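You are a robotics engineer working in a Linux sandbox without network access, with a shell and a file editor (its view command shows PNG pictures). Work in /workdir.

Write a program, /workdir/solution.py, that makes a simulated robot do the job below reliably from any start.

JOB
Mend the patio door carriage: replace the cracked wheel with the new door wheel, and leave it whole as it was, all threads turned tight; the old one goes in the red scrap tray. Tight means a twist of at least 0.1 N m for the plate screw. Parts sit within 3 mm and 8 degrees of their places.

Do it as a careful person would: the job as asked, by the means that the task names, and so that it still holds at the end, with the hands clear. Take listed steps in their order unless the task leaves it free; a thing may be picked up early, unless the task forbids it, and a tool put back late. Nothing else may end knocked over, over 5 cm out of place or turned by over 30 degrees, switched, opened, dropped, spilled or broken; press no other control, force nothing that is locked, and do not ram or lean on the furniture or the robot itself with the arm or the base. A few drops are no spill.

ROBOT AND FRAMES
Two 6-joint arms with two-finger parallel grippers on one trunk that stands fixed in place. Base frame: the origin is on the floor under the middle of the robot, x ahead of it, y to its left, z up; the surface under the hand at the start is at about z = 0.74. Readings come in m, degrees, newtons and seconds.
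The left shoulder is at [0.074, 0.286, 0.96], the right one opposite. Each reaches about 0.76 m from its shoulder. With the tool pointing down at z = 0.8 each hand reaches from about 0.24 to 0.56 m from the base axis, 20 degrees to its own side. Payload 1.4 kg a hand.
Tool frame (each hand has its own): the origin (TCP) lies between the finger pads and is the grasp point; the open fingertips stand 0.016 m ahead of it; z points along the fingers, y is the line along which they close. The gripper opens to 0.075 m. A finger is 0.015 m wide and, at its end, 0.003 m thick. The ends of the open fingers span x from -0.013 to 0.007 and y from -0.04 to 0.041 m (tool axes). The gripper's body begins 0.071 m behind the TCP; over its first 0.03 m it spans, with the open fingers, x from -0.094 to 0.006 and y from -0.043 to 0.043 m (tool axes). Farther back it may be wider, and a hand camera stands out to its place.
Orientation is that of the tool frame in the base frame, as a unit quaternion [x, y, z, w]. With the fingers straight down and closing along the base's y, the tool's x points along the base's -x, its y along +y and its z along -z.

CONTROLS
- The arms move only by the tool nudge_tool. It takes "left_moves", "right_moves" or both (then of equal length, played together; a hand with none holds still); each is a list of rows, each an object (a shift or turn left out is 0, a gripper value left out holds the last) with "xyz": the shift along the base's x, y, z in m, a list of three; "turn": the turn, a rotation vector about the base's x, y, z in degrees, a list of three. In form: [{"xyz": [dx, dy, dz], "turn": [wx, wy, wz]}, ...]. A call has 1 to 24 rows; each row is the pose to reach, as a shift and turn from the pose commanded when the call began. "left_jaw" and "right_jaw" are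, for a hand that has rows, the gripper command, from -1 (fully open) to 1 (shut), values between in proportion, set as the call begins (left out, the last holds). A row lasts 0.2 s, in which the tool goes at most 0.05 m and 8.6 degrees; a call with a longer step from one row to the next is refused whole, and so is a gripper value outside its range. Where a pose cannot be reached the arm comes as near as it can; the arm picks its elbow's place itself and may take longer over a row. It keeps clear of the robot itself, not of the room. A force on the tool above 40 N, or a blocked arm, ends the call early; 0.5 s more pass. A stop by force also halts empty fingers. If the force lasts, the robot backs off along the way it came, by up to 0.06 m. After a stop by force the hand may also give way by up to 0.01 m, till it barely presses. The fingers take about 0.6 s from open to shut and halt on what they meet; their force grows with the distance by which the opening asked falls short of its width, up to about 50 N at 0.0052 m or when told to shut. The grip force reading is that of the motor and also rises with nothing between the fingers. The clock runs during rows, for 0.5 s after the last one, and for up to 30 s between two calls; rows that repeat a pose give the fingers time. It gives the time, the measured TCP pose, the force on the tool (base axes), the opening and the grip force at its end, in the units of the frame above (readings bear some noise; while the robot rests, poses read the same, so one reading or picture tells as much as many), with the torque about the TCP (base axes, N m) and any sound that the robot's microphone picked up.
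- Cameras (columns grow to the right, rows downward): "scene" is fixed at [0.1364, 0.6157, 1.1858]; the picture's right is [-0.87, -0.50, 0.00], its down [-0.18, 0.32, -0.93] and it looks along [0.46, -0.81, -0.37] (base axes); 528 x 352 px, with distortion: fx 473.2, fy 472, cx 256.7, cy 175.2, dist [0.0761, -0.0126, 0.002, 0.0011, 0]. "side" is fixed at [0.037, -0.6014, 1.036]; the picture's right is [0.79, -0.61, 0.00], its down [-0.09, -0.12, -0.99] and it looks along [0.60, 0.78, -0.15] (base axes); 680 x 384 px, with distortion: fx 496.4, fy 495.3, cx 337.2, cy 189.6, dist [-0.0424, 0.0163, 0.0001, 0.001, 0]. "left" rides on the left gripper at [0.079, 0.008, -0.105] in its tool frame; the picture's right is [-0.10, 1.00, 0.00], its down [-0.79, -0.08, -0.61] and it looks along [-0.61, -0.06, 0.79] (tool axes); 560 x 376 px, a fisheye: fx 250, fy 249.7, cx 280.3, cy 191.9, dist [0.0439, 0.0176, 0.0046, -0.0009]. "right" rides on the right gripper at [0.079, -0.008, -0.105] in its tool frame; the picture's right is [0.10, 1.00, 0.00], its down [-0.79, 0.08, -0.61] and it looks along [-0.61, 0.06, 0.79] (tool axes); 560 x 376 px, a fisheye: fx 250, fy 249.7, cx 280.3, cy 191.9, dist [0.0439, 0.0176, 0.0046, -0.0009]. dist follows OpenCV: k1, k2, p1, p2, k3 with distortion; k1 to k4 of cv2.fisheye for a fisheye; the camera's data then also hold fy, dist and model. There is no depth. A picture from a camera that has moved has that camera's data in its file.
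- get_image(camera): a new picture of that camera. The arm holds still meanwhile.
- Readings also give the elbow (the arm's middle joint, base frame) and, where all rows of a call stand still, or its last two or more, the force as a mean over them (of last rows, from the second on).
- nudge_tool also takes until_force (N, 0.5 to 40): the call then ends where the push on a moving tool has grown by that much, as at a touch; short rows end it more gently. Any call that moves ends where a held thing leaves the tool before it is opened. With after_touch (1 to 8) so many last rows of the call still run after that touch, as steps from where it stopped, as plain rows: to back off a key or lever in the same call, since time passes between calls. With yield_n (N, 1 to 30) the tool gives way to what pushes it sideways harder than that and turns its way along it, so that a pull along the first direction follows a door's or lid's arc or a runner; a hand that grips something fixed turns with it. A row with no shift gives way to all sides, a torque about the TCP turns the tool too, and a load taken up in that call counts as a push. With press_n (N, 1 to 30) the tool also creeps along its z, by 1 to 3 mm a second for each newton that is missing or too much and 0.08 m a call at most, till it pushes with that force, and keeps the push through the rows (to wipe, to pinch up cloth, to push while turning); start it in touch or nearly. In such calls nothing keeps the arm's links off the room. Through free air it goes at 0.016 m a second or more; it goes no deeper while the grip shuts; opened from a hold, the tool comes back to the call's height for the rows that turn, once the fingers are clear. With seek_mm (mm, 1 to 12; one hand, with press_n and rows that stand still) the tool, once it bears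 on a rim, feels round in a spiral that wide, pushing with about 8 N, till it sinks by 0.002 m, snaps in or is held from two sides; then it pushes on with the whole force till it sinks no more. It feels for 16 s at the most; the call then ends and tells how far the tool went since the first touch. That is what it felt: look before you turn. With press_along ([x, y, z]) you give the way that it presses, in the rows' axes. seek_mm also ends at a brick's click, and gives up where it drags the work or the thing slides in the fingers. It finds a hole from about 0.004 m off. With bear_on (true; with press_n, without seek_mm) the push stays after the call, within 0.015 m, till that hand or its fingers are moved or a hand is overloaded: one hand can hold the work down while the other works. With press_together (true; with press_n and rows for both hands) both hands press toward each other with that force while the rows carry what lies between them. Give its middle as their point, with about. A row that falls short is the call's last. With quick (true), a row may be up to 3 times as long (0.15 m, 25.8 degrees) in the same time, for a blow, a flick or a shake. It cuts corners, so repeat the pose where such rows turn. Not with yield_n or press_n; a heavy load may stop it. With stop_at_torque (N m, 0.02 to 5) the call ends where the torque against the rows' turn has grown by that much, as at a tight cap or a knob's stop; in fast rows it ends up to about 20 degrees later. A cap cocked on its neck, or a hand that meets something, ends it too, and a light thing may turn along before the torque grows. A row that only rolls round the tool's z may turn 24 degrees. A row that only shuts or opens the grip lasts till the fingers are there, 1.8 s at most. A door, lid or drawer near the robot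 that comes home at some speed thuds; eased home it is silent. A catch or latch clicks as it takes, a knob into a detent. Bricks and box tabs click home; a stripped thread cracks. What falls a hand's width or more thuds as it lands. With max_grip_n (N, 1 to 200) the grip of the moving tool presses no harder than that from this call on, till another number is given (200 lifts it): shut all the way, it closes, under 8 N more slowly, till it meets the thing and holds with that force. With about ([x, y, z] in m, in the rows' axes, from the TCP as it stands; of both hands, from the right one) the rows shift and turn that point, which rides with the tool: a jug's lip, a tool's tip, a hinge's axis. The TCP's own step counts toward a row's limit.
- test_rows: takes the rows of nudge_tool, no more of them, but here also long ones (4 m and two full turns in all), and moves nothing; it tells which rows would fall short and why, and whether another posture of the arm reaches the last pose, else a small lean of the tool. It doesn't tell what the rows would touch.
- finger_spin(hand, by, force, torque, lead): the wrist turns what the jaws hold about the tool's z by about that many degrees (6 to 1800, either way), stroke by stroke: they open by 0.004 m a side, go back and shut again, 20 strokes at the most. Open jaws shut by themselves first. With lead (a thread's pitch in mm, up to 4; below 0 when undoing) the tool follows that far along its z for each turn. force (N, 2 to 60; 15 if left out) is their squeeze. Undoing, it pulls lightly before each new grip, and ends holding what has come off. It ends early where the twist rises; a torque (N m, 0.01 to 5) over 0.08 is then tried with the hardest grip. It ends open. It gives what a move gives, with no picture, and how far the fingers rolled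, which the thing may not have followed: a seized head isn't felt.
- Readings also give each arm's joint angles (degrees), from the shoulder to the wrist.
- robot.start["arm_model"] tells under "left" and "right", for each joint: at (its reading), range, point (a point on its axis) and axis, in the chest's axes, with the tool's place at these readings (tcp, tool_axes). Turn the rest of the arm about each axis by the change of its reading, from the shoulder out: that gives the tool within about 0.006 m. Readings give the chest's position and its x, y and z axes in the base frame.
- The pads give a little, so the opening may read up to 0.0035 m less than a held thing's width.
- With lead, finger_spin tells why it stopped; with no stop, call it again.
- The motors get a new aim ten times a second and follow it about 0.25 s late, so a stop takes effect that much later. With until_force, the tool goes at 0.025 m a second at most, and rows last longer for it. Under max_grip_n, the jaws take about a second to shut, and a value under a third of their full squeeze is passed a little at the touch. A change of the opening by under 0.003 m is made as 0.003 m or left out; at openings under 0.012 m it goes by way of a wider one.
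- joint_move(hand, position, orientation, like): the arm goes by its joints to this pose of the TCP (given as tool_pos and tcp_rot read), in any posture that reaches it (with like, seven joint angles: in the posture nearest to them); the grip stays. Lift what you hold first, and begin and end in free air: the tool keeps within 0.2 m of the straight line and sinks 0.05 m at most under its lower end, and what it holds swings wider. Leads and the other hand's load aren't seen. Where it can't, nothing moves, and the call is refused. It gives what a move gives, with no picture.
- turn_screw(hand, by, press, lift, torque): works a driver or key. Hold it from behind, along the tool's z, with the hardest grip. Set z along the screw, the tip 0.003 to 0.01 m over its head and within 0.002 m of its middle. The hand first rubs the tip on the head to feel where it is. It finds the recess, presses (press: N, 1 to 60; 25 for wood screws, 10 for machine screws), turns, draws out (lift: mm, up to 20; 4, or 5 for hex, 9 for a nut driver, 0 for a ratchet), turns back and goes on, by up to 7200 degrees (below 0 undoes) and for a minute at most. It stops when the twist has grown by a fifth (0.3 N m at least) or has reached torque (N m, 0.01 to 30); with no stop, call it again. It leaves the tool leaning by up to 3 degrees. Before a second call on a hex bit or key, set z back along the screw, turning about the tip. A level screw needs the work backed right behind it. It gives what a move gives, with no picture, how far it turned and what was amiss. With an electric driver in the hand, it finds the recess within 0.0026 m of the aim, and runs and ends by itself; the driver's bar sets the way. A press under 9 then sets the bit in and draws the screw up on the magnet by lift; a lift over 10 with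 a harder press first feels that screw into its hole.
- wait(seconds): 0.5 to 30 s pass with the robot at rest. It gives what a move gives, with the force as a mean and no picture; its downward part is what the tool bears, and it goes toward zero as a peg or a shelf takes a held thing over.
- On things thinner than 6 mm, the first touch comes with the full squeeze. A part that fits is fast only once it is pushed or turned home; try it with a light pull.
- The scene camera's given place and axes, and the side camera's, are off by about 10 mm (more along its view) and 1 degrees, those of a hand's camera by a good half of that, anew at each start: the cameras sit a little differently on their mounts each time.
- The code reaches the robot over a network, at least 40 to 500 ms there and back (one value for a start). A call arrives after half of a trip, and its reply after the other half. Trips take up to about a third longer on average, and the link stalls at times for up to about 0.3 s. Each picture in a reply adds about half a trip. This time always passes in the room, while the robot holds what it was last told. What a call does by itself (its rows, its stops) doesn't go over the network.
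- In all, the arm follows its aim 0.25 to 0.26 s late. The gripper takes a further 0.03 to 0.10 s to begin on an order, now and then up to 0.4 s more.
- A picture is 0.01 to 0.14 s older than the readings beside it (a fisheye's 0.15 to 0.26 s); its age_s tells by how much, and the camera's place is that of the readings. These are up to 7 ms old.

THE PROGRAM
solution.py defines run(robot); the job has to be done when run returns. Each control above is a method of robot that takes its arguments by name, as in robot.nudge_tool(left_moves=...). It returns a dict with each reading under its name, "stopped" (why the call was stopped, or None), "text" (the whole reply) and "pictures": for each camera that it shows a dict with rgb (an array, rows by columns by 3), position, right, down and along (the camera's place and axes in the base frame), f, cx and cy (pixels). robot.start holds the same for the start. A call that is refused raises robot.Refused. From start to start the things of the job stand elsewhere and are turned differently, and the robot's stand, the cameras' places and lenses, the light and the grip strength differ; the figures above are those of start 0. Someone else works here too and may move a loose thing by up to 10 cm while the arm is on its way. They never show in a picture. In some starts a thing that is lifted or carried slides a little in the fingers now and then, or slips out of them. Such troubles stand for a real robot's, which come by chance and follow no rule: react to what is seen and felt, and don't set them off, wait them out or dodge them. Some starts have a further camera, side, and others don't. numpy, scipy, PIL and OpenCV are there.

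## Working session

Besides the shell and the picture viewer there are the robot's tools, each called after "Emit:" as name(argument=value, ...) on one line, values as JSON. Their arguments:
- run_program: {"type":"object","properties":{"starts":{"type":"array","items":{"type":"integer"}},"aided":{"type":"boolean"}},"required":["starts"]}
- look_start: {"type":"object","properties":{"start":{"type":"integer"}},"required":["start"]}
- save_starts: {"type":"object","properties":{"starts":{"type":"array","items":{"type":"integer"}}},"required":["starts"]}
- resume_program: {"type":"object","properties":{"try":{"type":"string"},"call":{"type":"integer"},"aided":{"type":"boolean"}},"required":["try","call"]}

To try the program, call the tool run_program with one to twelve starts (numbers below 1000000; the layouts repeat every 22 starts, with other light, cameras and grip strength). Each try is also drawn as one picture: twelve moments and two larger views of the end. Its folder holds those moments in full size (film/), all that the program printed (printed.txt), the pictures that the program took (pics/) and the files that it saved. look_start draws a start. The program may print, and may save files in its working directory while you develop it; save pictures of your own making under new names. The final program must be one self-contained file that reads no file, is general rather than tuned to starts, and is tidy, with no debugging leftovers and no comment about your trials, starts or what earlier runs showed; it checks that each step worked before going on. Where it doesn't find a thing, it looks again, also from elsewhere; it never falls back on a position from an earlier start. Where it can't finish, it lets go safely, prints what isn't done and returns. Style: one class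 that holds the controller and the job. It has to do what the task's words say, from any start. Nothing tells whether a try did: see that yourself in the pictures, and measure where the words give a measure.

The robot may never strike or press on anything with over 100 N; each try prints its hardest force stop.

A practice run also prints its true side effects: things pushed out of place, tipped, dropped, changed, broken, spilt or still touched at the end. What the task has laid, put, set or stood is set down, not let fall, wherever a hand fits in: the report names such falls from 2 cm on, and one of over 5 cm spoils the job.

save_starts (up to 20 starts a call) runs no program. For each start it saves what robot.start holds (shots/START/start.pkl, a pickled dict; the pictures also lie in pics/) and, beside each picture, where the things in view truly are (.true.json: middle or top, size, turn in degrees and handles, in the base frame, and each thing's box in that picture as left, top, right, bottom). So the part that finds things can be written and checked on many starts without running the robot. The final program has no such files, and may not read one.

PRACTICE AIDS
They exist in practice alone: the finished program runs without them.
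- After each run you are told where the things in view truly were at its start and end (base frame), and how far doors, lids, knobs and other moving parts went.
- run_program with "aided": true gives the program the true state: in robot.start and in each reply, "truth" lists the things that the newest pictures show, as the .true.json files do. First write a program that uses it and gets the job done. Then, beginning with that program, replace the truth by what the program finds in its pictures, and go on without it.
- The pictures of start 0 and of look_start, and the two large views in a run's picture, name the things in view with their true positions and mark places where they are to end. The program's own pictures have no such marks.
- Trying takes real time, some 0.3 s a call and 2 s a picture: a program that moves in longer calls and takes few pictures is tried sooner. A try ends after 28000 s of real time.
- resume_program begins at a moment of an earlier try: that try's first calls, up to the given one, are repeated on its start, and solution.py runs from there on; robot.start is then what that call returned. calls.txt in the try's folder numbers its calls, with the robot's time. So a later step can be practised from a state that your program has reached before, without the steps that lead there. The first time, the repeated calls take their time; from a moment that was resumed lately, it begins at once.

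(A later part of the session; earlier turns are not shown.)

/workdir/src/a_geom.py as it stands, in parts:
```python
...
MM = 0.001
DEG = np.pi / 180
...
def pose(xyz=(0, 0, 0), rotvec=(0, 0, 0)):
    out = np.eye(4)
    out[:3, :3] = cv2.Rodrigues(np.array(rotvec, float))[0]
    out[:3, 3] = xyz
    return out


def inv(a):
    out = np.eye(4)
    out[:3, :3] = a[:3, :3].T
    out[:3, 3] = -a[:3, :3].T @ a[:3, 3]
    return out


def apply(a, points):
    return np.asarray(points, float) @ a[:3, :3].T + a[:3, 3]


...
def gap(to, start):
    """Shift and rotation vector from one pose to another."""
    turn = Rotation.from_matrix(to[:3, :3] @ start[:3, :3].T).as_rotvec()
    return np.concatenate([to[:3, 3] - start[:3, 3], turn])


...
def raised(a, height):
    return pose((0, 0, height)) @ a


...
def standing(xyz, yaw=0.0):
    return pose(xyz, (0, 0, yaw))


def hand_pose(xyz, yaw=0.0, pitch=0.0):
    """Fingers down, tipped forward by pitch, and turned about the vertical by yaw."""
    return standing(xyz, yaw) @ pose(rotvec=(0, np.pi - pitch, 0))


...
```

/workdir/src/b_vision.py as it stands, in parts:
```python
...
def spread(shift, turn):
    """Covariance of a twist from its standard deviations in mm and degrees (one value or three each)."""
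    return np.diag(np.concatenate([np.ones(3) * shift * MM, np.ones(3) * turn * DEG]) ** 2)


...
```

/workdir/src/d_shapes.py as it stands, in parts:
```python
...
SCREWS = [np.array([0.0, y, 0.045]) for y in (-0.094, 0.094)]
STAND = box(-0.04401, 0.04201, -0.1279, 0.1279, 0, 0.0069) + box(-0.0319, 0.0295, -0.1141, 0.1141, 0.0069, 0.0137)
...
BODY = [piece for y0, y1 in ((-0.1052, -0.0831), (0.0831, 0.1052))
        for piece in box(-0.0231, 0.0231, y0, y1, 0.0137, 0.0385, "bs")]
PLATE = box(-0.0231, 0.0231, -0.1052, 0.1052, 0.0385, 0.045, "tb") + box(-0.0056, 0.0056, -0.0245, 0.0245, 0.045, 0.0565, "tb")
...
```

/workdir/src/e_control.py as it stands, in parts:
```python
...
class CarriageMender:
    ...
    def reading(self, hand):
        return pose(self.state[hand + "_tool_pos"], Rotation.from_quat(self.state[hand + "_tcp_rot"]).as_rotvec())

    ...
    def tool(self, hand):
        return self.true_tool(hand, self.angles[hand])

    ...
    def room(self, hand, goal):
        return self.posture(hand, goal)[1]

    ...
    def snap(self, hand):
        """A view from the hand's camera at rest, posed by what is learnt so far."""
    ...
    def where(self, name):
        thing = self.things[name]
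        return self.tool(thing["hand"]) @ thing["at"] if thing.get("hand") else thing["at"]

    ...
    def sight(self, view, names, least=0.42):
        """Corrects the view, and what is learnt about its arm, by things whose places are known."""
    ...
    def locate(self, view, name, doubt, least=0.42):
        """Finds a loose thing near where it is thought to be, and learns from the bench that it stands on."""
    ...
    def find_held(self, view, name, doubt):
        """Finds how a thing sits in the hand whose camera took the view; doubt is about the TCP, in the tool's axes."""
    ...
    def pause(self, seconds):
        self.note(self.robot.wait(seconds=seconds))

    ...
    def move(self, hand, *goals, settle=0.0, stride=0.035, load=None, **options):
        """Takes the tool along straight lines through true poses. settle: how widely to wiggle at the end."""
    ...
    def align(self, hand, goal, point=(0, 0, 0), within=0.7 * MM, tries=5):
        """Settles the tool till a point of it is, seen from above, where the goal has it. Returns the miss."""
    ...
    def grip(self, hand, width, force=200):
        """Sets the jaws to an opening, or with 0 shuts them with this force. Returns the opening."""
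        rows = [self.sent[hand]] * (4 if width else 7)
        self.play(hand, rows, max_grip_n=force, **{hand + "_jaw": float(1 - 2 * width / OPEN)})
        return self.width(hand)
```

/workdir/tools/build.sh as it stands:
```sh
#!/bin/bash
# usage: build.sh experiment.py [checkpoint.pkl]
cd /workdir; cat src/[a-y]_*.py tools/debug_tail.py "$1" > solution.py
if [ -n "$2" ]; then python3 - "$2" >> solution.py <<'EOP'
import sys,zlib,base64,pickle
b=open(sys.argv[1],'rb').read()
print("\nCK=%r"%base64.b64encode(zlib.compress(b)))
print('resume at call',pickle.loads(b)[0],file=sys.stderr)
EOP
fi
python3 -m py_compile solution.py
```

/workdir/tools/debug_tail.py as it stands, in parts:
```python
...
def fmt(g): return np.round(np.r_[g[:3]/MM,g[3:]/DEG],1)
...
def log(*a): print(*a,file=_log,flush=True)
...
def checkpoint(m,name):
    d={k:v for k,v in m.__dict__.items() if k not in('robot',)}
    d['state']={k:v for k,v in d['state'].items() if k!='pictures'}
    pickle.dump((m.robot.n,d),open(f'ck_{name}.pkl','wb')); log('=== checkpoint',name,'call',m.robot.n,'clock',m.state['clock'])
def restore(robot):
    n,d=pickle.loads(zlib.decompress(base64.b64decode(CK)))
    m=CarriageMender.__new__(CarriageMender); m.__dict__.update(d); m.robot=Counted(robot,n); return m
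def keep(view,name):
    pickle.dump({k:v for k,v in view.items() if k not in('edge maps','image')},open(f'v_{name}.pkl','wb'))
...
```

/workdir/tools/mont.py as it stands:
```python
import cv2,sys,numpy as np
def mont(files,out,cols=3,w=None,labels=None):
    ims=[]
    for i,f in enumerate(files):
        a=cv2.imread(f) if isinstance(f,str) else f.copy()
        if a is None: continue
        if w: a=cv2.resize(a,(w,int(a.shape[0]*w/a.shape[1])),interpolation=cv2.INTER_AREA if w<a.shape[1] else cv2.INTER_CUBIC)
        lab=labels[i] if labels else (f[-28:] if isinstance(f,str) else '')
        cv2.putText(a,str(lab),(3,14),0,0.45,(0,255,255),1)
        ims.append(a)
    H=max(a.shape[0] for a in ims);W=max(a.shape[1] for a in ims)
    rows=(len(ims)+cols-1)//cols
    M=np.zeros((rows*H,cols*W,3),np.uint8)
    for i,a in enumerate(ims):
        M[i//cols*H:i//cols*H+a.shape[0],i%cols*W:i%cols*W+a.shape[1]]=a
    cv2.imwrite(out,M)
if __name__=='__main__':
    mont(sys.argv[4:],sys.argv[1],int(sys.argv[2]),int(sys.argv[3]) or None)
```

```bash
cd /workdir && d=$(ls -d runs/*/ | tail -1); grep -v -e '-0.006, 0.782' $d/log.txt | cut -c1-200
```

```text
   play right 13 [-0.2 -0.3 -2.3 -0.2  0.3  0. ] [0.2, -0.4, -3.1] 0.0418  
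   align [-1.  -0.9 -2.1]
   play right 13 [-0.4 -0.1 -1.8 -0.   0.  -0. ] [0.7, 0.4, -3.1] 0.0418  
   align [-0.6 -0.3 -1.7]
   play right 13 [ 0.4 -0.4  1.   0.1 -0.2 -0.1] [-0.3, -0.4, -3.8] 0.0418  
   align [ 0.9 -0.   0.8]
   play right 13 [-0.4  0.2  0.   0.1  0.1 -0.1] [-1.0, -0.6, -3.8] 0.0418  
   align [-0.6  0.4  0.1]
[ -0.6 -93.6  53.1]
      T plate screw [0.49, -0.194, 0.782] -90.0 0 None None None
      T electric cross screwdriver shaft [0.489, -0.194, 0.843] None None 0.0 [0.489, -0.193, 0.793] [0.0, 0.0, 1.0]
=== checkpoint aligned call 93 clock 150.5
   play right 2 [-0.   0.3  2.  -0.  -0.1 -0.1] [-1.5, -0.5, -4.7] 0.0418  
drop 0.5 [ -1.  -94.2  51.3]
      T electric cross screwdriver shaft [0.489, -0.194, 0.841] None None 0.0 [0.489, -0.194, 0.792] [0.01, 0.0, 1.0]
   play right 2 [-0.   0.1  3.7  0.1 -0.4 -0.1] [0.3, -0.3, -2.7] 0.0418  
drop 1 [ -1.6 -94.3  49.1]
      T electric cross screwdriver shaft [0.489, -0.194, 0.839] None None 0.0 [0.488, -0.194, 0.79] [0.01, 0.0, 1.0]
   play right 2 [ 2.1  0.4  5.6  0.2 -0.7 -0.1] [0.9, -1.1, -2.2] 0.0418  
drop 1.5 [ -0.  -94.3  47.2]
      T electric cross screwdriver shaft [0.491, -0.194, 0.837] None None 0.0 [0.49, -0.194, 0.788] [0.01, 0.0, 1.0]
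   play right 3 [ 1.   0.1  0.4 -0.   0.1 -0.1] [0.7, -0.6, 0.3] 0.0418  
F 2 [  0.7 -94.1  47.4] [0.7, -0.6, 0.3] [ 1.   0.1  0.4 -0.   0.1 -0.1] 
      T plate screw [0.49, -0.194, 0.782] -90.0 0 None None None
      T electric cross screwdriver shaft [0.49, -0.194, 0.837] None None -0.0 [0.49, -0.194, 0.788] [0.0, 0.0, 1.0]
      T electric cross screwdriver shaft [0.49, -0.194, 0.837] None None -0.0 [0.49, -0.194, 0.788] [0.0, 0.0, 1.0]
   play right 4 [ 0.5 -0.1  0.4  0.  -0.1 -0.1] [1.2, 0.6, 2.2] 0.0418  
F 4 [  0.8 -94.   47.4] [1.2, 0.6, 2.2] [ 0.5 -0.   0.4  0.  -0.1 -0.1] 
      T plate screw [0.49, -0.194, 0.782] -90.0 0 None None None
      T electric cross screwdriver shaft [0.49, -0.194, 0.837] None None -0.0 [0.49, -0.194, 0.788] [0.0, 0.0, 1.0]
      T electric cross screwdriver shaft [0.49, -0.194, 0.837] None None -0.0 [0.49, -0.194, 0.788] [0.0, 0.0, 1.0]
   play right 4 [ 0.3  0.2  0.2  0.1 -0.2 -0.1] [0.5, -0.1, -1.8] 0.0418  
F 6 [  1.  -93.6  47.2] [0.5, -0.1, -1.8] [ 0.4  0.2  0.2  0.1 -0.2 -0.1] 
      T plate screw [0.49, -0.194, 0.782] -90.0 0 None None None
      T electric cross screwdriver shaft [0.49, -0.194, 0.836] None None 68.3 [0.49, -0.194, 0.787] [0.0, 0.0, 1.0]
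      T electric cross screwdriver shaft [0.49, -0.194, 0.837] None None 399.6 [0.49, -0.194, 0.787] [0.0, 0.0, 1.0]
   play right 4 [ 0.3  0.4  1.7  0.1 -0.2 -0. ] [-0.9, 0.6, 8.8] 0.0418  
F 8 [  1.1 -93.4  48.8] [-0.9, 0.6, 8.8] [ 0.4  0.4  1.8  0.1 -0.2 -0. ] , 1.0]]
      T plate screw [0.49, -0.194, 0.784] 108.0 0 None None None
      T electric cross screwdriver shaft [0.49, -0.194, 0.838] None None 997.7 [0.49, -0.194, 0.789] [0.0, 0.0, 1.0]
      T electric cross screwdriver shaft [0.49, -0.194, 0.84] None None 1639.1 [0.49, -0.194, 0.791] [-0.01, 0.0, 1.0]
   play right 4 [ 0.6  1.4  2.9  0.1 -0.2  0. ] [-3.1, -0.5, 7.4] 0.0418  
F 10 [  1.4 -92.2  50.1] [-3.1, -0.5, 7.4] [ 0.7  1.5  3.1  0.1 -0.3  0. ] 
      T plate screw [0.49, -0.194, 0.786] -35.0 0 None None None
      T electric cross screwdriver shaft [0.49, -0.194, 0.84] None None 2295.0 [0.49, -0.194, 0.791] [0.0, 0.0, 1.0]
      T electric cross screwdriver shaft [0.49, -0.194, 0.84] None None 2820.1 [0.49, -0.194, 0.791] [0.0, 0.0, 1.0]
   play right 4 [ 0.9  0.5  2.8  0.1 -0.3 -0. ] [-0.2, -0.5, 11.8] 0.0418  
F 12 [  2.1 -92.9  50.2] [-0.2, -0.5, 11.8] [ 1.1  0.6  3.2  0.2 -0.4  0. ] , 1.0]]
      T plate screw [0.49, -0.194, 0.786] -18.0 0 None None None
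      T electric cross screwdriver shaft [0.49, -0.194, 0.84] None None 3752.5 [0.49, -0.194, 0.79] [0.0, 0.0, 1.0]
      T electric cross screwdriver shaft [0.49, -0.194, 0.84] None None 4628.7 [0.49, -0.194, 0.79] [0.0, 0.0, 1.0]
   play right 4 [ 1.3  0.4  2.9  0.1 -0.2 -0.1] [-0.7, -0.8, 13.3] 0.0418  
F 14 [  2.6 -93.1  50.3] [-0.7, -0.8, 13.3] [ 1.5  0.4  3.3  0.2 -0.4 -0.1] , 1.0]]
      T plate screw [0.49, -0.194, 0.786] -89.0 0 None None None
      T electric cross screwdriver shaft [0.49, -0.194, 0.84] None None 5841.5 [0.49, -0.194, 0.79] [0.0, 0.0, 1.0]
      T electric cross screwdriver shaft [0.49, -0.194, 0.84] None None 6932.1 [0.49, -0.194, 0.79] [0.0, 0.0, 1.0]
[  2.6 -93.1  50.3] [-0.15, -0.08, 13.37] [0.01, 0.12, -0.02] , 1.0]]
      T plate screw [0.49, -0.194, 0.786] -46.0 0 None None None
      T electric cross screwdriver shaft [0.49, -0.194, 0.84] None None 8405.1 [0.49, -0.194, 0.79] [0.0, 0.0, 1.0]
[  2.6 -93.1  50.3] [-0.2, -0.09, 13.42] [0.02, 0.12, 0.01] , 1.0]]
      T plate screw [0.49, -0.194, 0.786] -25.0 0 None None None
      T electric cross screwdriver shaft [0.49, -0.194, 0.84] None None 9865.7 [0.49, -0.194, 0.79] [0.0, 0.0, 1.0]
[  2.7 -93.1  50.3] [-0.27, 0.2, 13.32] [0.01, 0.17, -0.04] , 1.0]]
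      T plate screw [0.49, -0.194, 0.786] 22.0 0 None None None
      T electric cross screwdriver shaft [0.49, -0.194, 0.84] None None 11352.6 [0.49, -0.194, 0.79] [0.0, 0.0, 1.0]
[  2.7 -93.1  50.4] [-0.06, -0.1, 13.26] [-0.01, 0.14, -0.01] , 1.0]]
      T plate screw [0.49, -0.194, 0.786] 57.0 0 None None None
      T electric cross screwdriver shaft [0.49, -0.194, 0.84] None None 12828.1 [0.49, -0.194, 0.79] [0.0, 0.0, 1.0]
[  2.7 -93.1  50.4] [-0.33, 0.13, 13.46] [-0.01, 0.11, -0.03] , 1.0]]
      T plate screw [0.49, -0.194, 0.786] 124.0 0 None None None
      T electric cross screwdriver shaft [0.49, -0.194, 0.84] None None 14335.5 [0.49, -0.194, 0.79] [0.0, 0.0, 1.0]
[  2.7 -93.1  50.4] [-0.33, 0.2, 13.19] [0.01, 0.09, -0.04] , 1.0]]
      T plate screw [0.49, -0.194, 0.786] 162.0 0 None None None
      T electric cross screwdriver shaft [0.49, -0.194, 0.84] None None 15813.5 [0.49, -0.194, 0.79] [0.0, 0.0, 1.0]
=== checkpoint pressed call 118 clock 183.3
```

```bash
cd /workdir && cat >> tools/debug_tail.py <<'EOF'
def tipat(m): return np.round(apply(inv(m.where('carriage')),m.where('driver')[:3,3])/MM,1)
def tail(m): return m.state['text'].split('chest axes')[1].split(']]')[1]
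def brief(m,*names):
    log('      T',' | '.join(f"{t['name'][-12:]} {t.get('pivot',t.get('centre'))} {t.get('yaw',t.get('now'))} {t.get('tilt',t.get('axis'))}" for t in m.robot.last.get('truth',[]) if any(n in t['name'] for n in names)))
EOF
cat > exp/e7.py <<'EOF'
def run(robot):
    global SWINGS
    m=restore(robot); C=m.where('carriage'); h='right'
    SWINGS=np.linspace(1,0,11)*(-1)**np.arange(11)
    def goal(z,k=0,d=(0,0,0)): return standing(apply(C,SCREWS[k]+(0,0,z)+d),15*DEG)@inv(m.things['driver']['at'])
    m.move(h,goal(.006),load=2.1,stride=.01); m.snap(h); log(tipat(m),tail(m)); brief(m,'shaft','plate screw')
    checkpoint(m,'eased')
    for z in (.006,.008,.010,.013,.016,.02,.03):
        m.move(h,goal(z),load=3.1,stride=.01); log(z,tipat(m),m.state['right_wrist_force'],tail(m)); brief(m,'shaft','plate screw')
    v=m.snap(h); keep(v,'r'); m.robot.get_image(camera='side')
    m.sent['left']=m.reading('left'); m.bias['left']*=0
    m.move('left',hand_pose(apply(C,(-.05,.02,.11)),-55*DEG,55*DEG),settle=1)
    v=m.snap('left'); keep(v,'l')
    checkpoint(m,'lifted')
EOF
tools/build.sh exp/e7.py runs/015_start0/ck_pressed.pkl
```

```text
resume at call 118
```

Emit:
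resume_program(try="runs/015_start0", call=118, aided=true)

```text
start 0: the program ran to its end; ended at 202 s after 13 calls; force stops 0; side effects: bog block power is still touched; picture: runs/016_start0/film.png
truly, at the start (base frame, m): door wheel middle [0.6, -0.029, 0.748], turned 132.0 degrees; door wheel middle [0.484, -0.14, 0.764], turned -90.0 degrees; side plate middle [0.49, -0.1, 0.788], turned -90.0 degrees; plate screw middle [0.49, -0.006, 0.782], turned -90.0 degrees; plate screw middle [0.49, -0.194, 0.782], turned -90.0 degrees; cracked wheel middle [0.484, -0.06, 0.764], turned -90.0 degrees; red scrap tray top [0.536, 0.13, 0.744], turned -34.0 degrees; carriage body middle [0.49, -0.1, 0.767], turned -90.0 degrees; scrap tray middle [0.536, 0.13, 0.754], turned -124.0 degrees; electric cross screwdriver middle [0.6, -0.343, 0.899], turned -94.0 degrees; way bar (green end pushed in: it drives in; red: o middle [0.595, -0.343, 0.848], slid to 0.005 (shut -0.005, open 0.005); electric cross screwdriver shaft middle [0.6, -0.344, 0.795], turned to -0.0 degrees (shut 0.0, open 360.0); tool block middle [0.601, -0.344, 0.775], turned -94.0 degrees
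truly, at the end (base frame, m): door wheel middle [0.6, -0.029, 0.748], turned 132.0 degrees; spacer ring middle [0.484, -0.06, 0.775], turned -90.0 degrees; door wheel middle [0.484, -0.14, 0.764], turned -90.0 degrees; side plate middle [0.49, -0.1, 0.788], turned -90.0 degrees; plate screw middle [0.49, -0.006, 0.782], turned -90.0 degrees; plate screw middle [0.49, -0.194, 0.786], turned -33.0 degrees; cracked wheel middle [0.484, -0.06, 0.764], turned -90.0 degrees; red scrap tray top [0.536, 0.13, 0.744], turned -34.0 degrees; electric cross screwdriver middle [0.489, -0.195, 0.966], turned -75.0 degrees; way bar (green end pushed in: it drives in; red: o middle [0.493, -0.193, 0.915], slid to -0.005 (shut -0.005, open 0.005); carriage body middle [0.49, -0.1, 0.767], turned -90.0 degrees; electric cross screwdriver shaft middle [0.488, -0.195, 0.862], turned to 17410.9 degrees (shut 0.0, open 360.0); scrap tray middle [0.536, 0.13, 0.754], turned -124.0 degrees; tool block middle [0.601, -0.344, 0.775], turned -94.0 degrees; leaflet middle [0.822, -0.029, 0.873], turned -101.0 degrees
truly, parts that move: way bar (green end pushed in: it drives in; red: o slides from -5 (shut) to 5 (open) mm: 5 at the start, -5 to 5 on the way, -5 at the end; electric cross screwdriver shaft turns from 0 (shut) to 360 (open) degrees: -0 at the start, -0 to 17410.9 on the way, 17410.9 at the end
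```

```bash
cd /workdir && d=$(ls -d runs/*/ | tail -1); cut -c1-220 $d/log.txt;  python3 tools/mont.py view/a.png 2 680 $(ls $d/pics/*.png | tail -4)
```

```text
   play right 11 [ 0.5  0.4 -0.4  0.  -0.  -0. ] [0.6, -0.1, -1.9] 0.0418  
[  0.6 -93.5  51.5] 
      T plate screw [0.49, -0.006, 0.782] -90.0 0 | plate screw [0.49, -0.194, 0.786] -35.0 0 | driver shaft [0.49, -0.194, 0.791] 17410.9 [0.0, 0.0, 1.0]
=== checkpoint eased call 120 clock 186.9
   play right 2 [ 0.2  0.8 -0.6 -0.1  0.1  0. ] [-0.8, -1.4, -3.0] 0.0418  
0.006 [  0.  -93.6  50.5] [-0.8, -1.4, -3.0] 
      T plate screw [0.49, -0.006, 0.782] -90.0 0 | plate screw [0.49, -0.194, 0.786] -33.0 0 | driver shaft [0.49, -0.194, 0.791] 17410.9 [0.0, 0.0, 1.0]
   play right 2 [ 0.   0.8 -1.2 -0.1  0.1  0. ] [-0.4, -1.2, -2.5] 0.0418  
0.008 [ -0.2 -93.6  51.9] [-0.4, -1.2, -2.5] 
      T plate screw [0.49, -0.006, 0.782] -90.0 0 | plate screw [0.49, -0.194, 0.786] -33.0 0 | driver shaft [0.49, -0.194, 0.792] 17410.9 [0.0, 0.0, 1.0]
   play right 2 [ 0.1  0.9 -1.3 -0.1  0.1  0.1] [-1.0, 0.6, -4.0] 0.0418  
0.01 [ -0.3 -93.5  53.8] [-1.0, 0.6, -4.0] 
      T plate screw [0.49, -0.006, 0.782] -90.0 0 | plate screw [0.49, -0.194, 0.786] -33.0 0 | driver shaft [0.489, -0.194, 0.794] 17410.9 [0.0, 0.0, 1.0]
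   play right 2 [ 0.2  0.5 -1.9 -0.1  0.  -0.1] [0.0, 0.1, -3.0] 0.0418  
0.013 [  0.1 -93.8  56.2] [0.0, 0.1, -3.0] 
      T plate screw [0.49, -0.006, 0.782] -90.0 0 | plate screw [0.49, -0.194, 0.786] -33.0 0 | driver shaft [0.489, -0.194, 0.796] 17410.9 [0.0, 0.0, 1.0]
   play right 2 [-0.1  0.4 -1.5 -0.1  0.2 -0.1] [-0.1, -1.1, -3.6] 0.0418  
0.016 [ -0.7 -94.1  59.7] [-0.1, -1.1, -3.6] 
      T plate screw [0.49, -0.006, 0.782] -90.0 0 | plate screw [0.49, -0.194, 0.786] -33.0 0 | driver shaft [0.489, -0.194, 0.8] 17410.9 [0.01, 0.0, 1.0]
   play right 2 [ 0.7  0.3 -1.8 -0.1  0.1 -0. ] [-0.1, 0.3, -4.7] 0.0418  
0.02 [  0.3 -94.   63.3] [-0.1, 0.3, -4.7] 
      T plate screw [0.49, -0.006, 0.782] -90.0 0 | plate screw [0.49, -0.194, 0.786] -33.0 0 | driver shaft [0.489, -0.194, 0.803] 17410.9 [0.0, 0.0, 1.0]
   play right 3 [-0.5 -0.5 -2.8 -0.1  0.3 -0.1] [0.0, -0.7, -3.5] 0.0418  
0.03 [ -1.5 -94.9  72.4] [0.0, -0.7, -3.5] 
      T plate screw [0.49, -0.006, 0.782] -90.0 0 | plate screw [0.49, -0.194, 0.786] -33.0 0 | driver shaft [0.487, -0.195, 0.812] 17410.9 [0.01, 0.0, 1.0]
   play left 22 [-0.   0.   0.6 -0.1  0.1 -0.4] [0.0, 1.1, 0.2] 0.0744  
=== checkpoint lifted call 131 clock 201.4
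```

View /workdir/view/a.png

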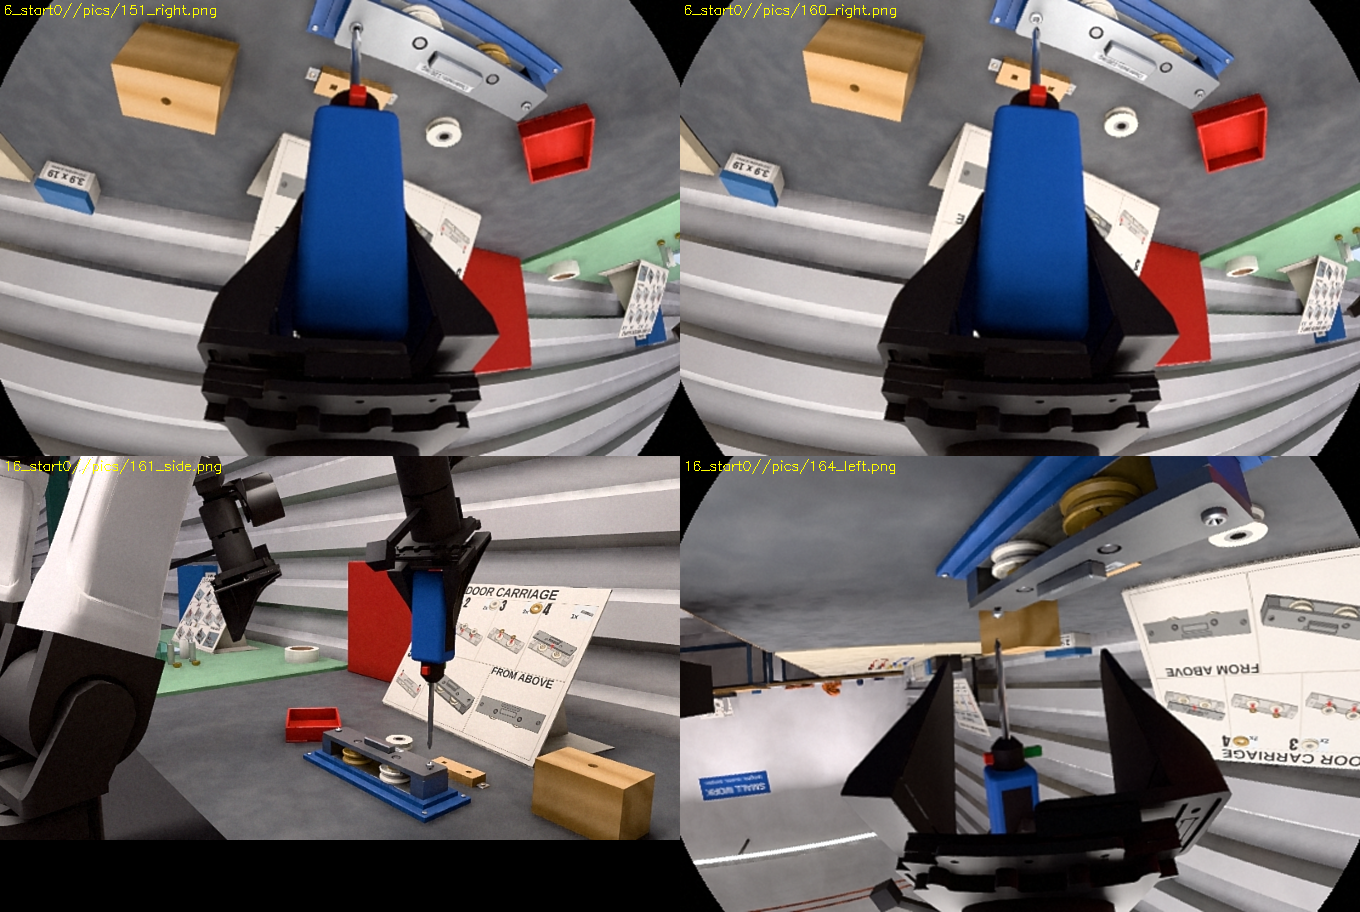

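```bash
cd /workdir && cat > exp/e8.py <<'EOF'
def run(robot):
    global SWINGS
    m=restore(robot); C=m.where('carriage'); h='right'
    SWINGS=np.linspace(1,0,11)*(-1)**np.arange(11)
    m.move('left',hand_pose((.33,.25,.95),0,20*DEG))
    def goal(z,k=1,d=(0,0,0)): return standing(apply(C,SCREWS[k]+(0,0,z)+d),30*DEG)@inv(m.things['driver']['at'])
    m.move(h,goal(.035),goal(.02),settle=1)
    v=m.snap(h); m.sight(v,['carriage','strip']); m.find_held(v,'driver',spread(.5,(.3,1,.3))); log(tipat(m)); brief(m,'shaft')
    m.align(h,goal(.008),m.things['driver']['at'][:3,3]); log(tipat(m));brief(m,'shaft')
    m.move(h,goal(.002),stride=.003); log(tipat(m)); brief(m,'shaft')
    m.move(h,goal(.002),load=.1,stride=.005); log(tipat(m)); brief(m,'shaft','plate screw')
    m.move(h,goal(.003),load=3.1-9,stride=.01); log(tipat(m),tail(m),m.state['right_torque']); brief(m,'shaft','plate screw')
    for k in range(6):
        m.pause(.5); log(tipat(m),m.state['right_mean force'],m.state['right_torque'],tail(m)); brief(m,'shaft','plate screw')
    m.move(h,goal(.006),load=.1,stride=.01); log(tipat(m)); brief(m,'shaft','plate screw')
    checkpoint(m,'undone')
    m.move(h,goal(.006),goal(.04),load=3.1,stride=.01); log(tipat(m)); brief(m,'shaft','plate screw')
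    B=m.where('block'); at=m.things['driver']['at']
    def bg(z): return standing(apply(m.where('block'),(0,0,z)),-4*DEG)@inv(at)
    m.move(h,goal(.06),bg(.1),bg(.085),settle=1)
    v=m.snap(h); m.locate(v,'block',spread((3,3,.1),(.05,.05,2))); keep(v,'block')
    m.align(h,bg(.076),at[:3,3],1.5*MM)
    m.move(h,bg(.006),stride=.012); brief(m,'shaft','block')
    m.move(h,bg(.006),load=0); brief(m,'shaft','block')
    m.things['driver'].update(at=m.where('driver'),hand=None)
    m.grip(h,.075); brief(m,'screwdriver','block')
    T=m.tool(h)
    m.move(h,T@pose((0,0,-.04)),pose((-.1,0,.04))@T)
    m.snap(h); brief(m,'screwdriver','block')
    checkpoint(m,'stowed')
    G=C@hand_pose((0,0,.0625),0,5*DEG)
    m.move(h,raised(G,.12),raised(G,.04),settle=1)
    v=m.snap(h); m.sight(v,['carriage','strip']); keep(v,'above')
    m.move(h,raised(G,.01),settle=1)
    m.move(h,G,stride=.005)
    log('w',m.grip(h,0,30)); v=m.snap(h); keep(v,'grip'); brief(m,'plate')
    checkpoint(m,'plate')
    for z in (.003,.006,.01,.015,.03):
        m.move(h,raised(G,z),stride=.005,load=1); log(fmt(gap(m.tool(h),G)),m.state['right_wrist_force'],tail(m)); brief(m,'plate','spacer','carriage')
    m.move(h,raised(G,.03),settle=1); m.pause(1); log(m.state['right_mean force'])
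    v=m.snap(h); keep(v,'up'); m.robot.get_image(camera='side')
    checkpoint(m,'plateup')
EOF
tools/build.sh exp/e8.py runs/016_start0/ck_lifted.pkl
```

```text
resume at call 131
```

Emit:
resume_program(try="runs/016_start0", call=131, aided=true)

```text
start 0: the program ran to its end; ended at 305 s after 48 calls; force stops 0; side effects: bog cover is still touched; picture: runs/017_start0/film.png
truly, at the start (base frame, m): door wheel middle [0.6, -0.029, 0.748], turned 132.0 degrees; door wheel middle [0.484, -0.14, 0.764], turned -90.0 degrees; side plate middle [0.49, -0.1, 0.788], turned -90.0 degrees; plate screw middle [0.49, -0.006, 0.782], turned -90.0 degrees; plate screw middle [0.49, -0.194, 0.782], turned -90.0 degrees; cracked wheel middle [0.484, -0.06, 0.764], turned -90.0 degrees; red scrap tray top [0.536, 0.13, 0.744], turned -34.0 degrees; carriage body middle [0.49, -0.1, 0.767], turned -90.0 degrees; scrap tray middle [0.536, 0.13, 0.754], turned -124.0 degrees; electric cross screwdriver middle [0.6, -0.343, 0.899], turned -94.0 degrees; way bar (green end pushed in: it drives in; red: o middle [0.595, -0.343, 0.848], slid to 0.005 (shut -0.005, open 0.005); electric cross screwdriver shaft middle [0.6, -0.344, 0.795], turned to -0.0 degrees (shut 0.0, open 360.0); tool block middle [0.601, -0.344, 0.775], turned -94.0 degrees
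truly, at the end (base frame, m): door wheel middle [0.6, -0.029, 0.748], turned 132.0 degrees; spacer ring middle [0.484, -0.059, 0.775], turned -90.0 degrees; door wheel middle [0.484, -0.139, 0.764], turned -90.0 degrees; spacer ring middle [0.484, -0.139, 0.775], turned -90.0 degrees; side plate middle [0.488, -0.1, 0.808], turned -90.0 degrees; plate screw middle [0.489, -0.006, 0.802], turned 54.0 degrees; plate screw middle [0.489, -0.194, 0.803], turned -33.0 degrees; cracked wheel middle [0.484, -0.059, 0.764], turned -90.0 degrees; red scrap tray top [0.536, 0.13, 0.744], turned -34.0 degrees; carriage body middle [0.49, -0.1, 0.767], turned -90.0 degrees; scrap tray middle [0.536, 0.13, 0.754], turned -124.0 degrees; electric cross screwdriver shaft middle [0.6, -0.343, 0.795], turned to 21175.5 degrees (shut 0.0, open 360.0); way bar (green end pushed in: it drives in; red: o middle [0.605, -0.344, 0.849], slid to -0.005 (shut -0.005, open 0.005); tool block middle [0.601, -0.344, 0.775], turned -94.0 degrees; electric cross screwdriver middle [0.599, -0.343, 0.899], turned -94.0 degrees; leaflet middle [0.822, -0.029, 0.873], turned -101.0 degrees
truly, parts that move: way bar (green end pushed in: it drives in; red: o slides from -5 (shut) to 5 (open) mm: 5 at the start, -5 to 5 on the way, -5 at the end; electric cross screwdriver shaft turns from 0 (shut) to 360 (open) degrees: -0 at the start, -0 to 21175.5 on the way, 21175.5 at the end
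```

```bash
cd /workdir && d=$(ls -d runs/*/ | tail -1); cut -c1-250 $d/log.txt;  python3 tools/mont.py view/a.png 2 680 $(ls $d/pics/*.png | tail -6)
```

```text
   play left 16 [ 0.4 -1.7 -3.  -0.1  0.1 -0.3] [0.2, -0.4, -0.8] 0.0744  
   play right 21 [-3.8  2.3  1.2  0.2  0.3  0.2] [0.0, -0.4, -4.1] 0.0418  
sight right ['carriage', 'strip'] 0.88 94 [ 0.3  0.4  0.6  0.1  0.  -0.1] 0.6
held driver 0.68 73 [ 0.2 -0.  -0.  -0.   0.1 -0. ]
[-5.1 96.6 67.1]
      T driver shaft [0.485, -0.004, 0.806] 17410.9 [0.0, 0.0, 1.0]
   play right 13 [-1.6  1.1  0.1  0.   0.4  0.2] [0.8, 0.6, -2.4] 0.0418  
   align [-2.5  1.3  0.2]
   play right 13 [-1.5 -0.4  0.2  0.1  0.1 -0. ] [-1.6, -0.8, -4.0] 0.0418  
   align [-1.8 -0.1  0.3]
   play right 13 [-1.5 -0.1 -0.3  0.   0.1  0. ] [0.9, 1.1, -2.1] 0.0418  
   align [-1.6 -0.1 -0.2]
   play right 13 [-0.7  0.1  0.8 -0.   0.2 -0.1] [-0.6, -1.2, -3.3] 0.0418  
   align [-1.   0.   0.9]
   play right 13 [-0.   0.4  4.2  0.2 -0.3 -0.1] [-0.9, -0.1, -3.7] 0.0418  
   align [1.1 1.  4. ]
[ 1.1 95.  57. ]
      T driver shaft [0.492, -0.005, 0.798] 17410.9 [-0.01, 0.0, 1.0]
   play right 5 [ 0.9 -0.3  3.4  0.1 -0.2 -0.2] [0.1, 0.3, -2.7] 0.0418  
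[ 1.7 94.1 50.2]
      T driver shaft [0.491, -0.005, 0.791] 17410.9 [0.0, 0.0, 1.0]
   play right 7 [ 0.2  0.8  0.5  0.   0.1 -0.1] [2.2, 1.5, 0.5] 0.0418  
[ 0.  94.9 47.4]
      T plate screw [0.49, -0.006, 0.782] -90.0 0 | plate screw [0.49, -0.194, 0.786] -33.0 0 | driver shaft [0.49, -0.006, 0.788] 17410.9 [0.0, 0.0, 1.0]
   play right 6 [ 0.5  1.3 -0.9  0.1  0.  -0. ] [-0.3, -0.5, 10.2] 0.0418  
[ 0.5 95.7 47.2]  [-0.17, 0.19, -0.01]
      T plate screw [0.49, -0.006, 0.782] 94.0 0 | plate screw [0.49, -0.194, 0.786] -33.0 0 | driver shaft [0.49, -0.006, 0.787] 17619.3 [0.0, 0.0, 1.0]
[ 0.4 95.4 48.9] [-0.74, -0.12, 9.35] [-0.09, 0.2, -0.02] 
      T plate screw [0.49, -0.006, 0.784] 97.0 0 | plate screw [0.49, -0.194, 0.786] -33.0 0 | driver shaft [0.49, -0.006, 0.789] 18342.2 [0.0, 0.0, 1.0]
[ 0.8 95.7 50.7] [-1.03, -0.69, 8.7] [-0.07, 0.02, 0.0] 
      T plate screw [0.49, -0.006, 0.786] 66.0 0 | plate screw [0.49, -0.194, 0.786] -33.0 0 | driver shaft [0.49, -0.006, 0.791] 19029.8 [0.0, 0.0, 1.0]
[ 0.6 95.6 50.7] [-0.53, -0.35, 6.62] [-0.03, 0.01, -0.03] 
      T plate screw [0.49, -0.006, 0.786] 149.0 0 | plate screw [0.49, -0.194, 0.786] -33.0 0 | driver shaft [0.49, -0.006, 0.791] 19473.1 [0.0, 0.0, 1.0]
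[ 0.6 95.6 50.7] [-0.6, -0.36, 6.73] [0.0, 0.04, -0.02] 
      T plate screw [0.49, -0.006, 0.786] -140.0 0 | plate screw [0.49, -0.194, 0.786] -33.0 0 | driver shaft [0.49, -0.006, 0.791] 19903.8 [0.0, 0.0, 1.0]
[ 0.7 95.7 50.7] [-0.76, 0.03, 6.53] [0.0, -0.01, 0.0] 
      T plate screw [0.49, -0.006, 0.786] -81.0 0 | plate screw [0.49, -0.194, 0.786] -33.0 0 | driver shaft [0.49, -0.006, 0.791] 20323.5 [0.0, 0.0, 1.0]
[ 0.7 95.7 50.7] [-0.69, -0.14, 6.52] [-0.01, 0.05, 0.0] 
      T plate screw [0.49, -0.006, 0.786] 18.0 0 | plate screw [0.49, -0.194, 0.786] -33.0 0 | driver shaft [0.49, -0.006, 0.791] 20782.5 [0.0, 0.0, 1.0]
   play right 7 [-0.2  0.6 -0.6  0.2 -0.1 -0.1] [1.5, 1.1, 1.4] 0.0418  
[ 0.1 95.1 50.3]
      T plate screw [0.49, -0.006, 0.786] 51.0 0 | plate screw [0.49, -0.194, 0.786] -33.0 0 | driver shaft [0.49, -0.006, 0.791] 21175.5 [0.0, 0.0, 1.0]
=== checkpoint undone call 149 clock 243.1
   play right 9 [-0.   0.   1.8  0.3 -0.5 -0.1] [-1.5, -0.7, -4.2] 0.0418  
[ 1.4 94.7 86.4]
      T plate screw [0.49, -0.006, 0.786] 54.0 0 | plate screw [0.49, -0.194, 0.786] -33.0 0 | driver shaft [0.491, -0.005, 0.827] 21175.5 [-0.01, -0.01, 1.0]
   play right 24 [-2.8 10.1  9.2 -0.5  0.3  0.9] [-1.9, 0.2, -4.7] 0.0418  
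   play right 4 [-4.5 10.4  3.3 -0.4  1.3  1.2] [2.5, -0.5, -2.2] 0.0418  
locate right block 0.93 62 [ 4.2  2.8  2.6  0.  -0.2 -0.2] 3.9
   play right 13 [-5.3  6.3  2.9 -0.   0.4  0.4] [2.0, -0.3, -2.0] 0.0418  
   align [-6.2  5.7  3.7]
   play right 13 [-1.1  2.7  8.9 -0.2 -0.7  0.2] [1.1, -0.6, -3.3] 0.0418  
   align [1.1 2.1 8.5]
   play right 13 [-1.1  1.3  3.8 -0.1 -0.2  0.1] [-5.5, 0.3, -5.8] 0.0418  
   align [-0.4  0.9  3.8]
   play right 13 [ 0.3  0.4  2.7 -0.1 -0.3  0.1] [-2.0, -0.8, -4.0] 0.0418  
   align [1.2 0.3 2.4]
   play right 13 [1.6 0.8 1.1 0.1 0.1 0.1] [-2.8, -0.5, -5.0] 0.0418  
   align [1.2 1.1 0.9]
   play right 9 [-4.5 -0.  -1.5 -0.1 -0.1 -0.1] [2.0, -0.1, -0.9] 0.0418  
      T driver shaft [0.601, -0.343, 0.746] 21175.5 [-0.01, 0.0, 1.0] | tool block [0.601, -0.344, 0.775] -94.0 0
   play right 2 [-5.1  0.9 -1.1 -0.2 -0.5 -0. ] [1.8, -0.1, 1.9] 0.0418  
      T driver shaft [0.601, -0.343, 0.746] 21175.5 [-0.01, 0.0, 1.0] | tool block [0.601, -0.344, 0.775] -94.0 0
   play right 4 [-5.2  0.4 -1.1 -0.2 -0.5 -0. ] [0.1, 1.2, -0.3] 0.0748  {'max_grip_n': 200, 'right_jaw': -1.0}
      T  screwdriver [0.599, -0.343, 0.899] -94.0 1 | driver shaft [0.601, -0.343, 0.746] 21175.5 [-0.01, 0.0, 1.0] | tool block [0.601, -0.344, 0.775] -94.0 0
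   play right 7 [-11.4   2.   -9.8   0.2   0.9  -0.2] [0.5, 0.6, 0.6] 0.0748  
      T  screwdriver [0.599, -0.343, 0.899] -94.0 1 | driver shaft [0.601, -0.343, 0.746] 21175.5 [-0.01, 0.0, 1.0] | tool block [0.601, -0.344, 0.775] -94.0 0
=== checkpoint stowed call 163 clock 277.1
   play right 24 [ -4.3   6.  -10.2   1.7   1.    0. ] [-1.2, -0.3, -0.5] 0.0748  
   play right 2 [-2.1  6.6 -8.7  1.9  0.5  0.2] [-1.2, -0.5, 0.2] 0.0748  
sight right ['carriage', 'strip'] 0.85 567 [-0.1  0.3 -0.6  0.   0.2  0. ] 0.8
   play right 13 [-2.8  3.6 -5.1  1.1  0.5 -0.2] [2.6, 1.6, 0.7] 0.0748  
   play right 3 [-1.3  3.6 -1.3  0.7  0.2 -0.1] [-0.7, -1.0, -0.7] 0.0748  
   play right 7 [-1.2  1.4 -1.5  0.2 -0.  -0. ] [1.0, 0.9, 0.8] 0.0518  {'max_grip_n': 30, 'right_jaw': 1.0}
w 0.0518
      T side plate [0.49, -0.099, 0.788] -90.0 0 | plate screw [0.49, -0.005, 0.786] 55.0 0 | plate screw [0.49, -0.193, 0.786] -33.0 0
=== checkpoint plate call 170 clock 292.3
   play right 3 [-1.8  1.3 -3.8  0.2  0.2 -0. ] [-1.2, 0.3, -2.1] 0.0518  
[-1.7  1.3 -0.8  0.2  0.2 -0.1] [-1.2, 0.3, -2.1] 
      T spacer ring [0.484, -0.059, 0.775] -90.0 0 | side plate [0.49, -0.099, 0.788] -90.0 0 | plate screw [0.49, -0.005, 0.786] 55.0 0 | plate screw [0.49, -0.193, 0.786] -33.0 0 | arriage body [0.49, -0.1, 0.767] -90.0 0
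   play right 2 [-2.1  1.4 -6.7  0.2  0.3 -0. ] [-0.4, -0.5, -2.0] 0.0518  
[-2.   1.3 -0.7  0.2  0.3 -0.1] [-0.4, -0.5, -2.0] 
      T spacer ring [0.484, -0.059, 0.775] -90.0 0 | side plate [0.49, -0.099, 0.788] -90.0 0 | plate screw [0.49, -0.005, 0.786] 55.0 0 | plate screw [0.49, -0.193, 0.786] -33.0 0 | arriage body [0.49, -0.1, 0.767] -90.0 0
   play right 3 [ -2.2   1.2 -10.3   0.2   0.3  -0. ] [-0.4, -0.4, -2.0] 0.0518  
[-2.   1.1 -0.3  0.2  0.3 -0.1] [-0.4, -0.4, -2.0] 
      T spacer ring [0.484, -0.059, 0.775] -90.0 0 | side plate [0.49, -0.099, 0.788] -90.0 0 | plate screw [0.49, -0.005, 0.786] 55.0 0 | plate screw [0.49, -0.193, 0.786] -33.0 0 | arriage body [0.49, -0.1, 0.767] -90.0 0
   play right 3 [ -2.5   0.7 -10.8   0.    0.6  -0. ] [-0.4, -0.7, -2.7] 0.0518  
[-2.3  0.6  4.4  0.   0.5 -0.1] [-0.4, -0.7, -2.7] 
      T spacer ring [0.484, -0.059, 0.775] -90.0 0 | side plate [0.489, -0.099, 0.793] -90.0 1 | plate screw [0.49, -0.006, 0.787] 55.0 1 | plate screw [0.49, -0.194, 0.787] -33.0 1 | arriage body [0.49, -0.1, 0.767] -90.0 0
   play right 5 [ -2.3   0.3 -13.3  -0.    0.8  -0. ] [0.1, -0.9, -2.4] 0.0518  
[-2.2  0.2 16.9 -0.   0.8 -0.1] [0.1, -0.9, -2.4] 
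      T spacer ring [0.484, -0.059, 0.775] -90.0 0 | side plate [0.489, -0.099, 0.805] -90.0 1 | plate screw [0.49, -0.006, 0.799] 54.0 1 | plate screw [0.49, -0.194, 0.8] -33.0 1 | arriage body [0.49, -0.1, 0.767] -90.0 0
   play right 13 [ -3.1   0.9 -10.3  -0.    0.9  -0. ] [1.0, -0.1, -2.5] 0.0518  
[1.45, 0.91, -2.71]
=== checkpoint plateup call 179 clock 304.6
```

View /workdir/view/a.png

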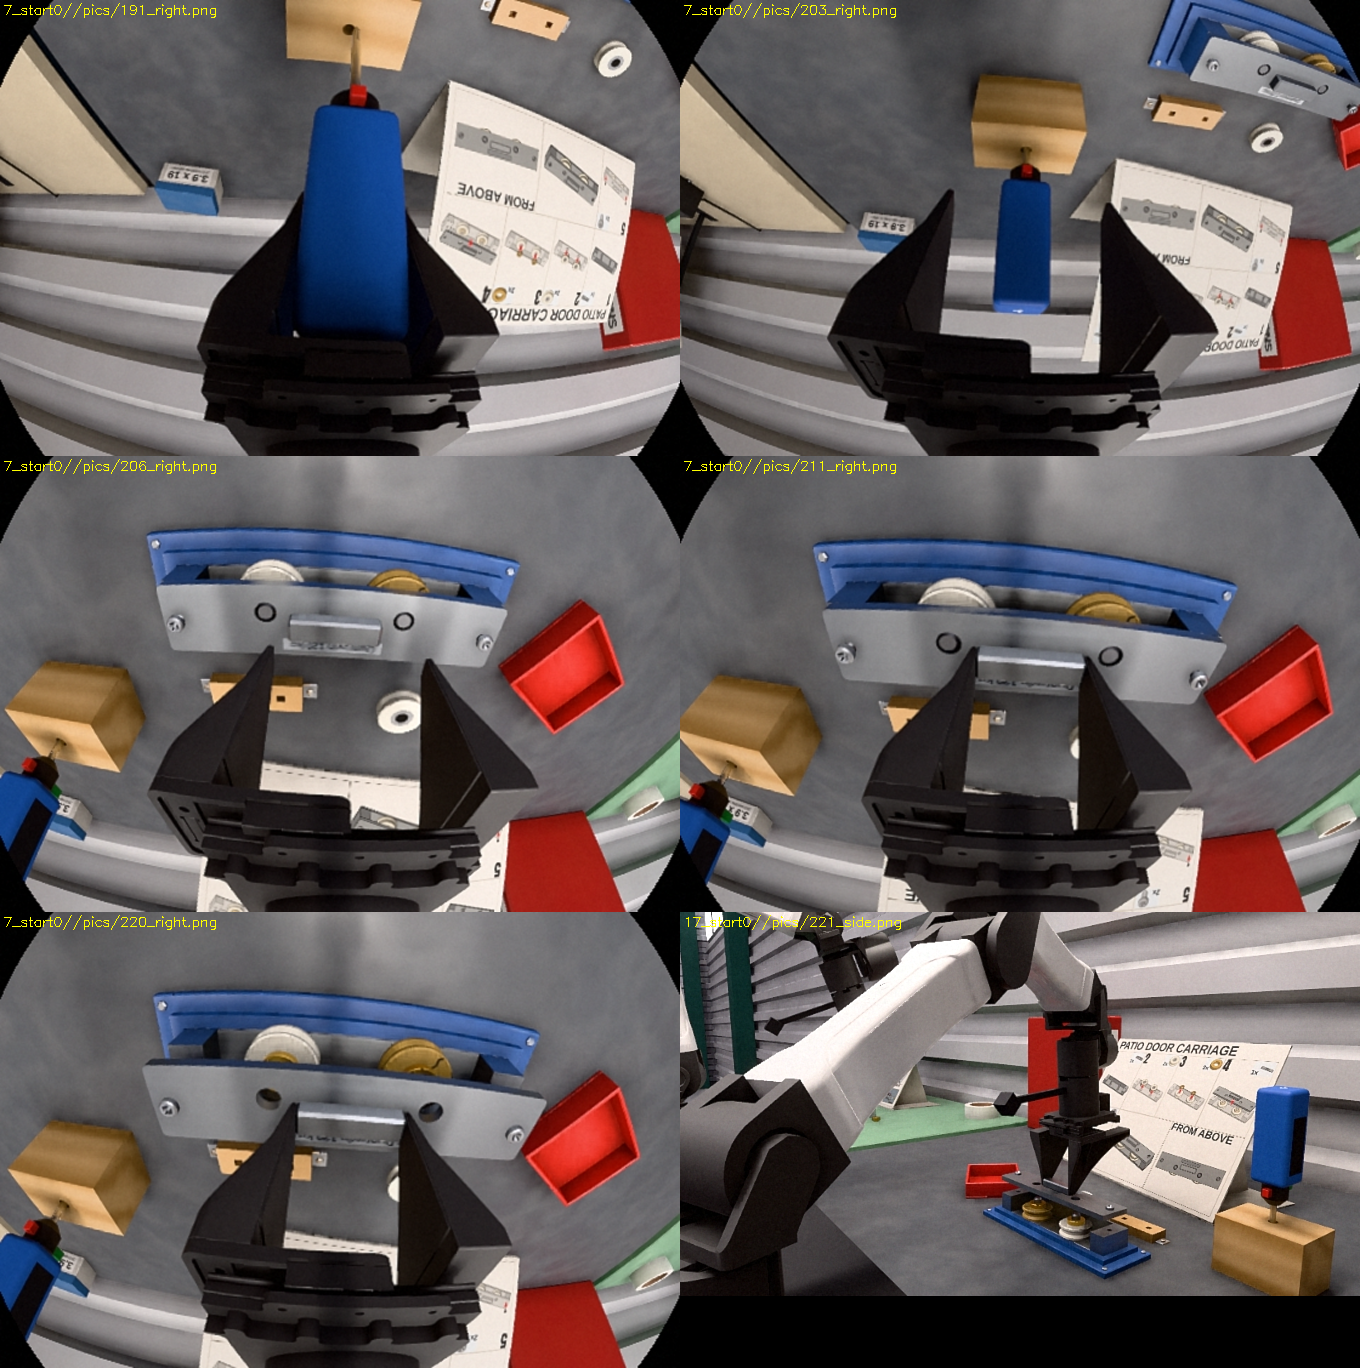

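```bash
cd /workdir && cat > exp/e9.py <<'EOF'
def run(robot):
    global SWINGS
    m=restore(robot); C=m.where('carriage'); h='right'
    SWINGS=np.linspace(1,0,11)*(-1)**np.arange(11)
    m.things['carriage']['shape']=STAND+BODY
    G=hand_pose((0,0,.0625),0,5*DEG)
    m.things['plate']={'shape':PLATE,'hand':h,'at':inv(G)}
    for k in range(2): m.move(h,raised(C@G,.035),settle=1,load=3); log(m.bias[h]/DEG)
    v=m.snap(h); m.find_held(v,'plate',spread(2,1.5)); m.sight(v,['carriage']); keep(v,'held'); brief(m,'plate'); log(m.where('plate'))
    at=m.things['plate']['at']
    S=C@pose((-.13,0,-.0385))
    m.move(h,raised(S@inv(at),.075),raised(S@inv(at),.015),settle=1)
    m.move(h,S@inv(at),stride=.005);brief(m,'plate')
    m.move(h,S@inv(at),load=0);brief(m,'plate')
    m.things['plate'].update(at=m.where('plate'),hand=None)
    m.grip(h,.075); brief(m,'plate')
    m.move(h,raised(S@inv(at),.06),settle=1)
    v=m.snap(h); keep(v,'plate_down'); brief(m,'plate'); log(m.where('plate'))
    checkpoint(m,'open')
    for i,(xyz,yaw,p) in enumerate((((-.03,0,.12),0,5),((-.0,.04,.085),0,0),((-.02,.04,.075),20,25),((0,.03,.08),70,0),((-.03,0.04,.07),0,45),((0.02,0.04,.1),0,-5),((0.09,0.06,.08),20,25))):
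        g=C@hand_pose(xyz,yaw*DEG,p*DEG)
        if m.room(h,g)<2: log('skip',i); continue
        m.move(h,g,settle=1); v=m.snap(h); m.sight(v,['carriage','strip']); keep(v,f'o{i}')
    for t in m.robot.last['truth']: log(t)
EOF
tools/build.sh exp/e9.py runs/017_start0/ck_plateup.pkl
```

```text
resume at call 179
```

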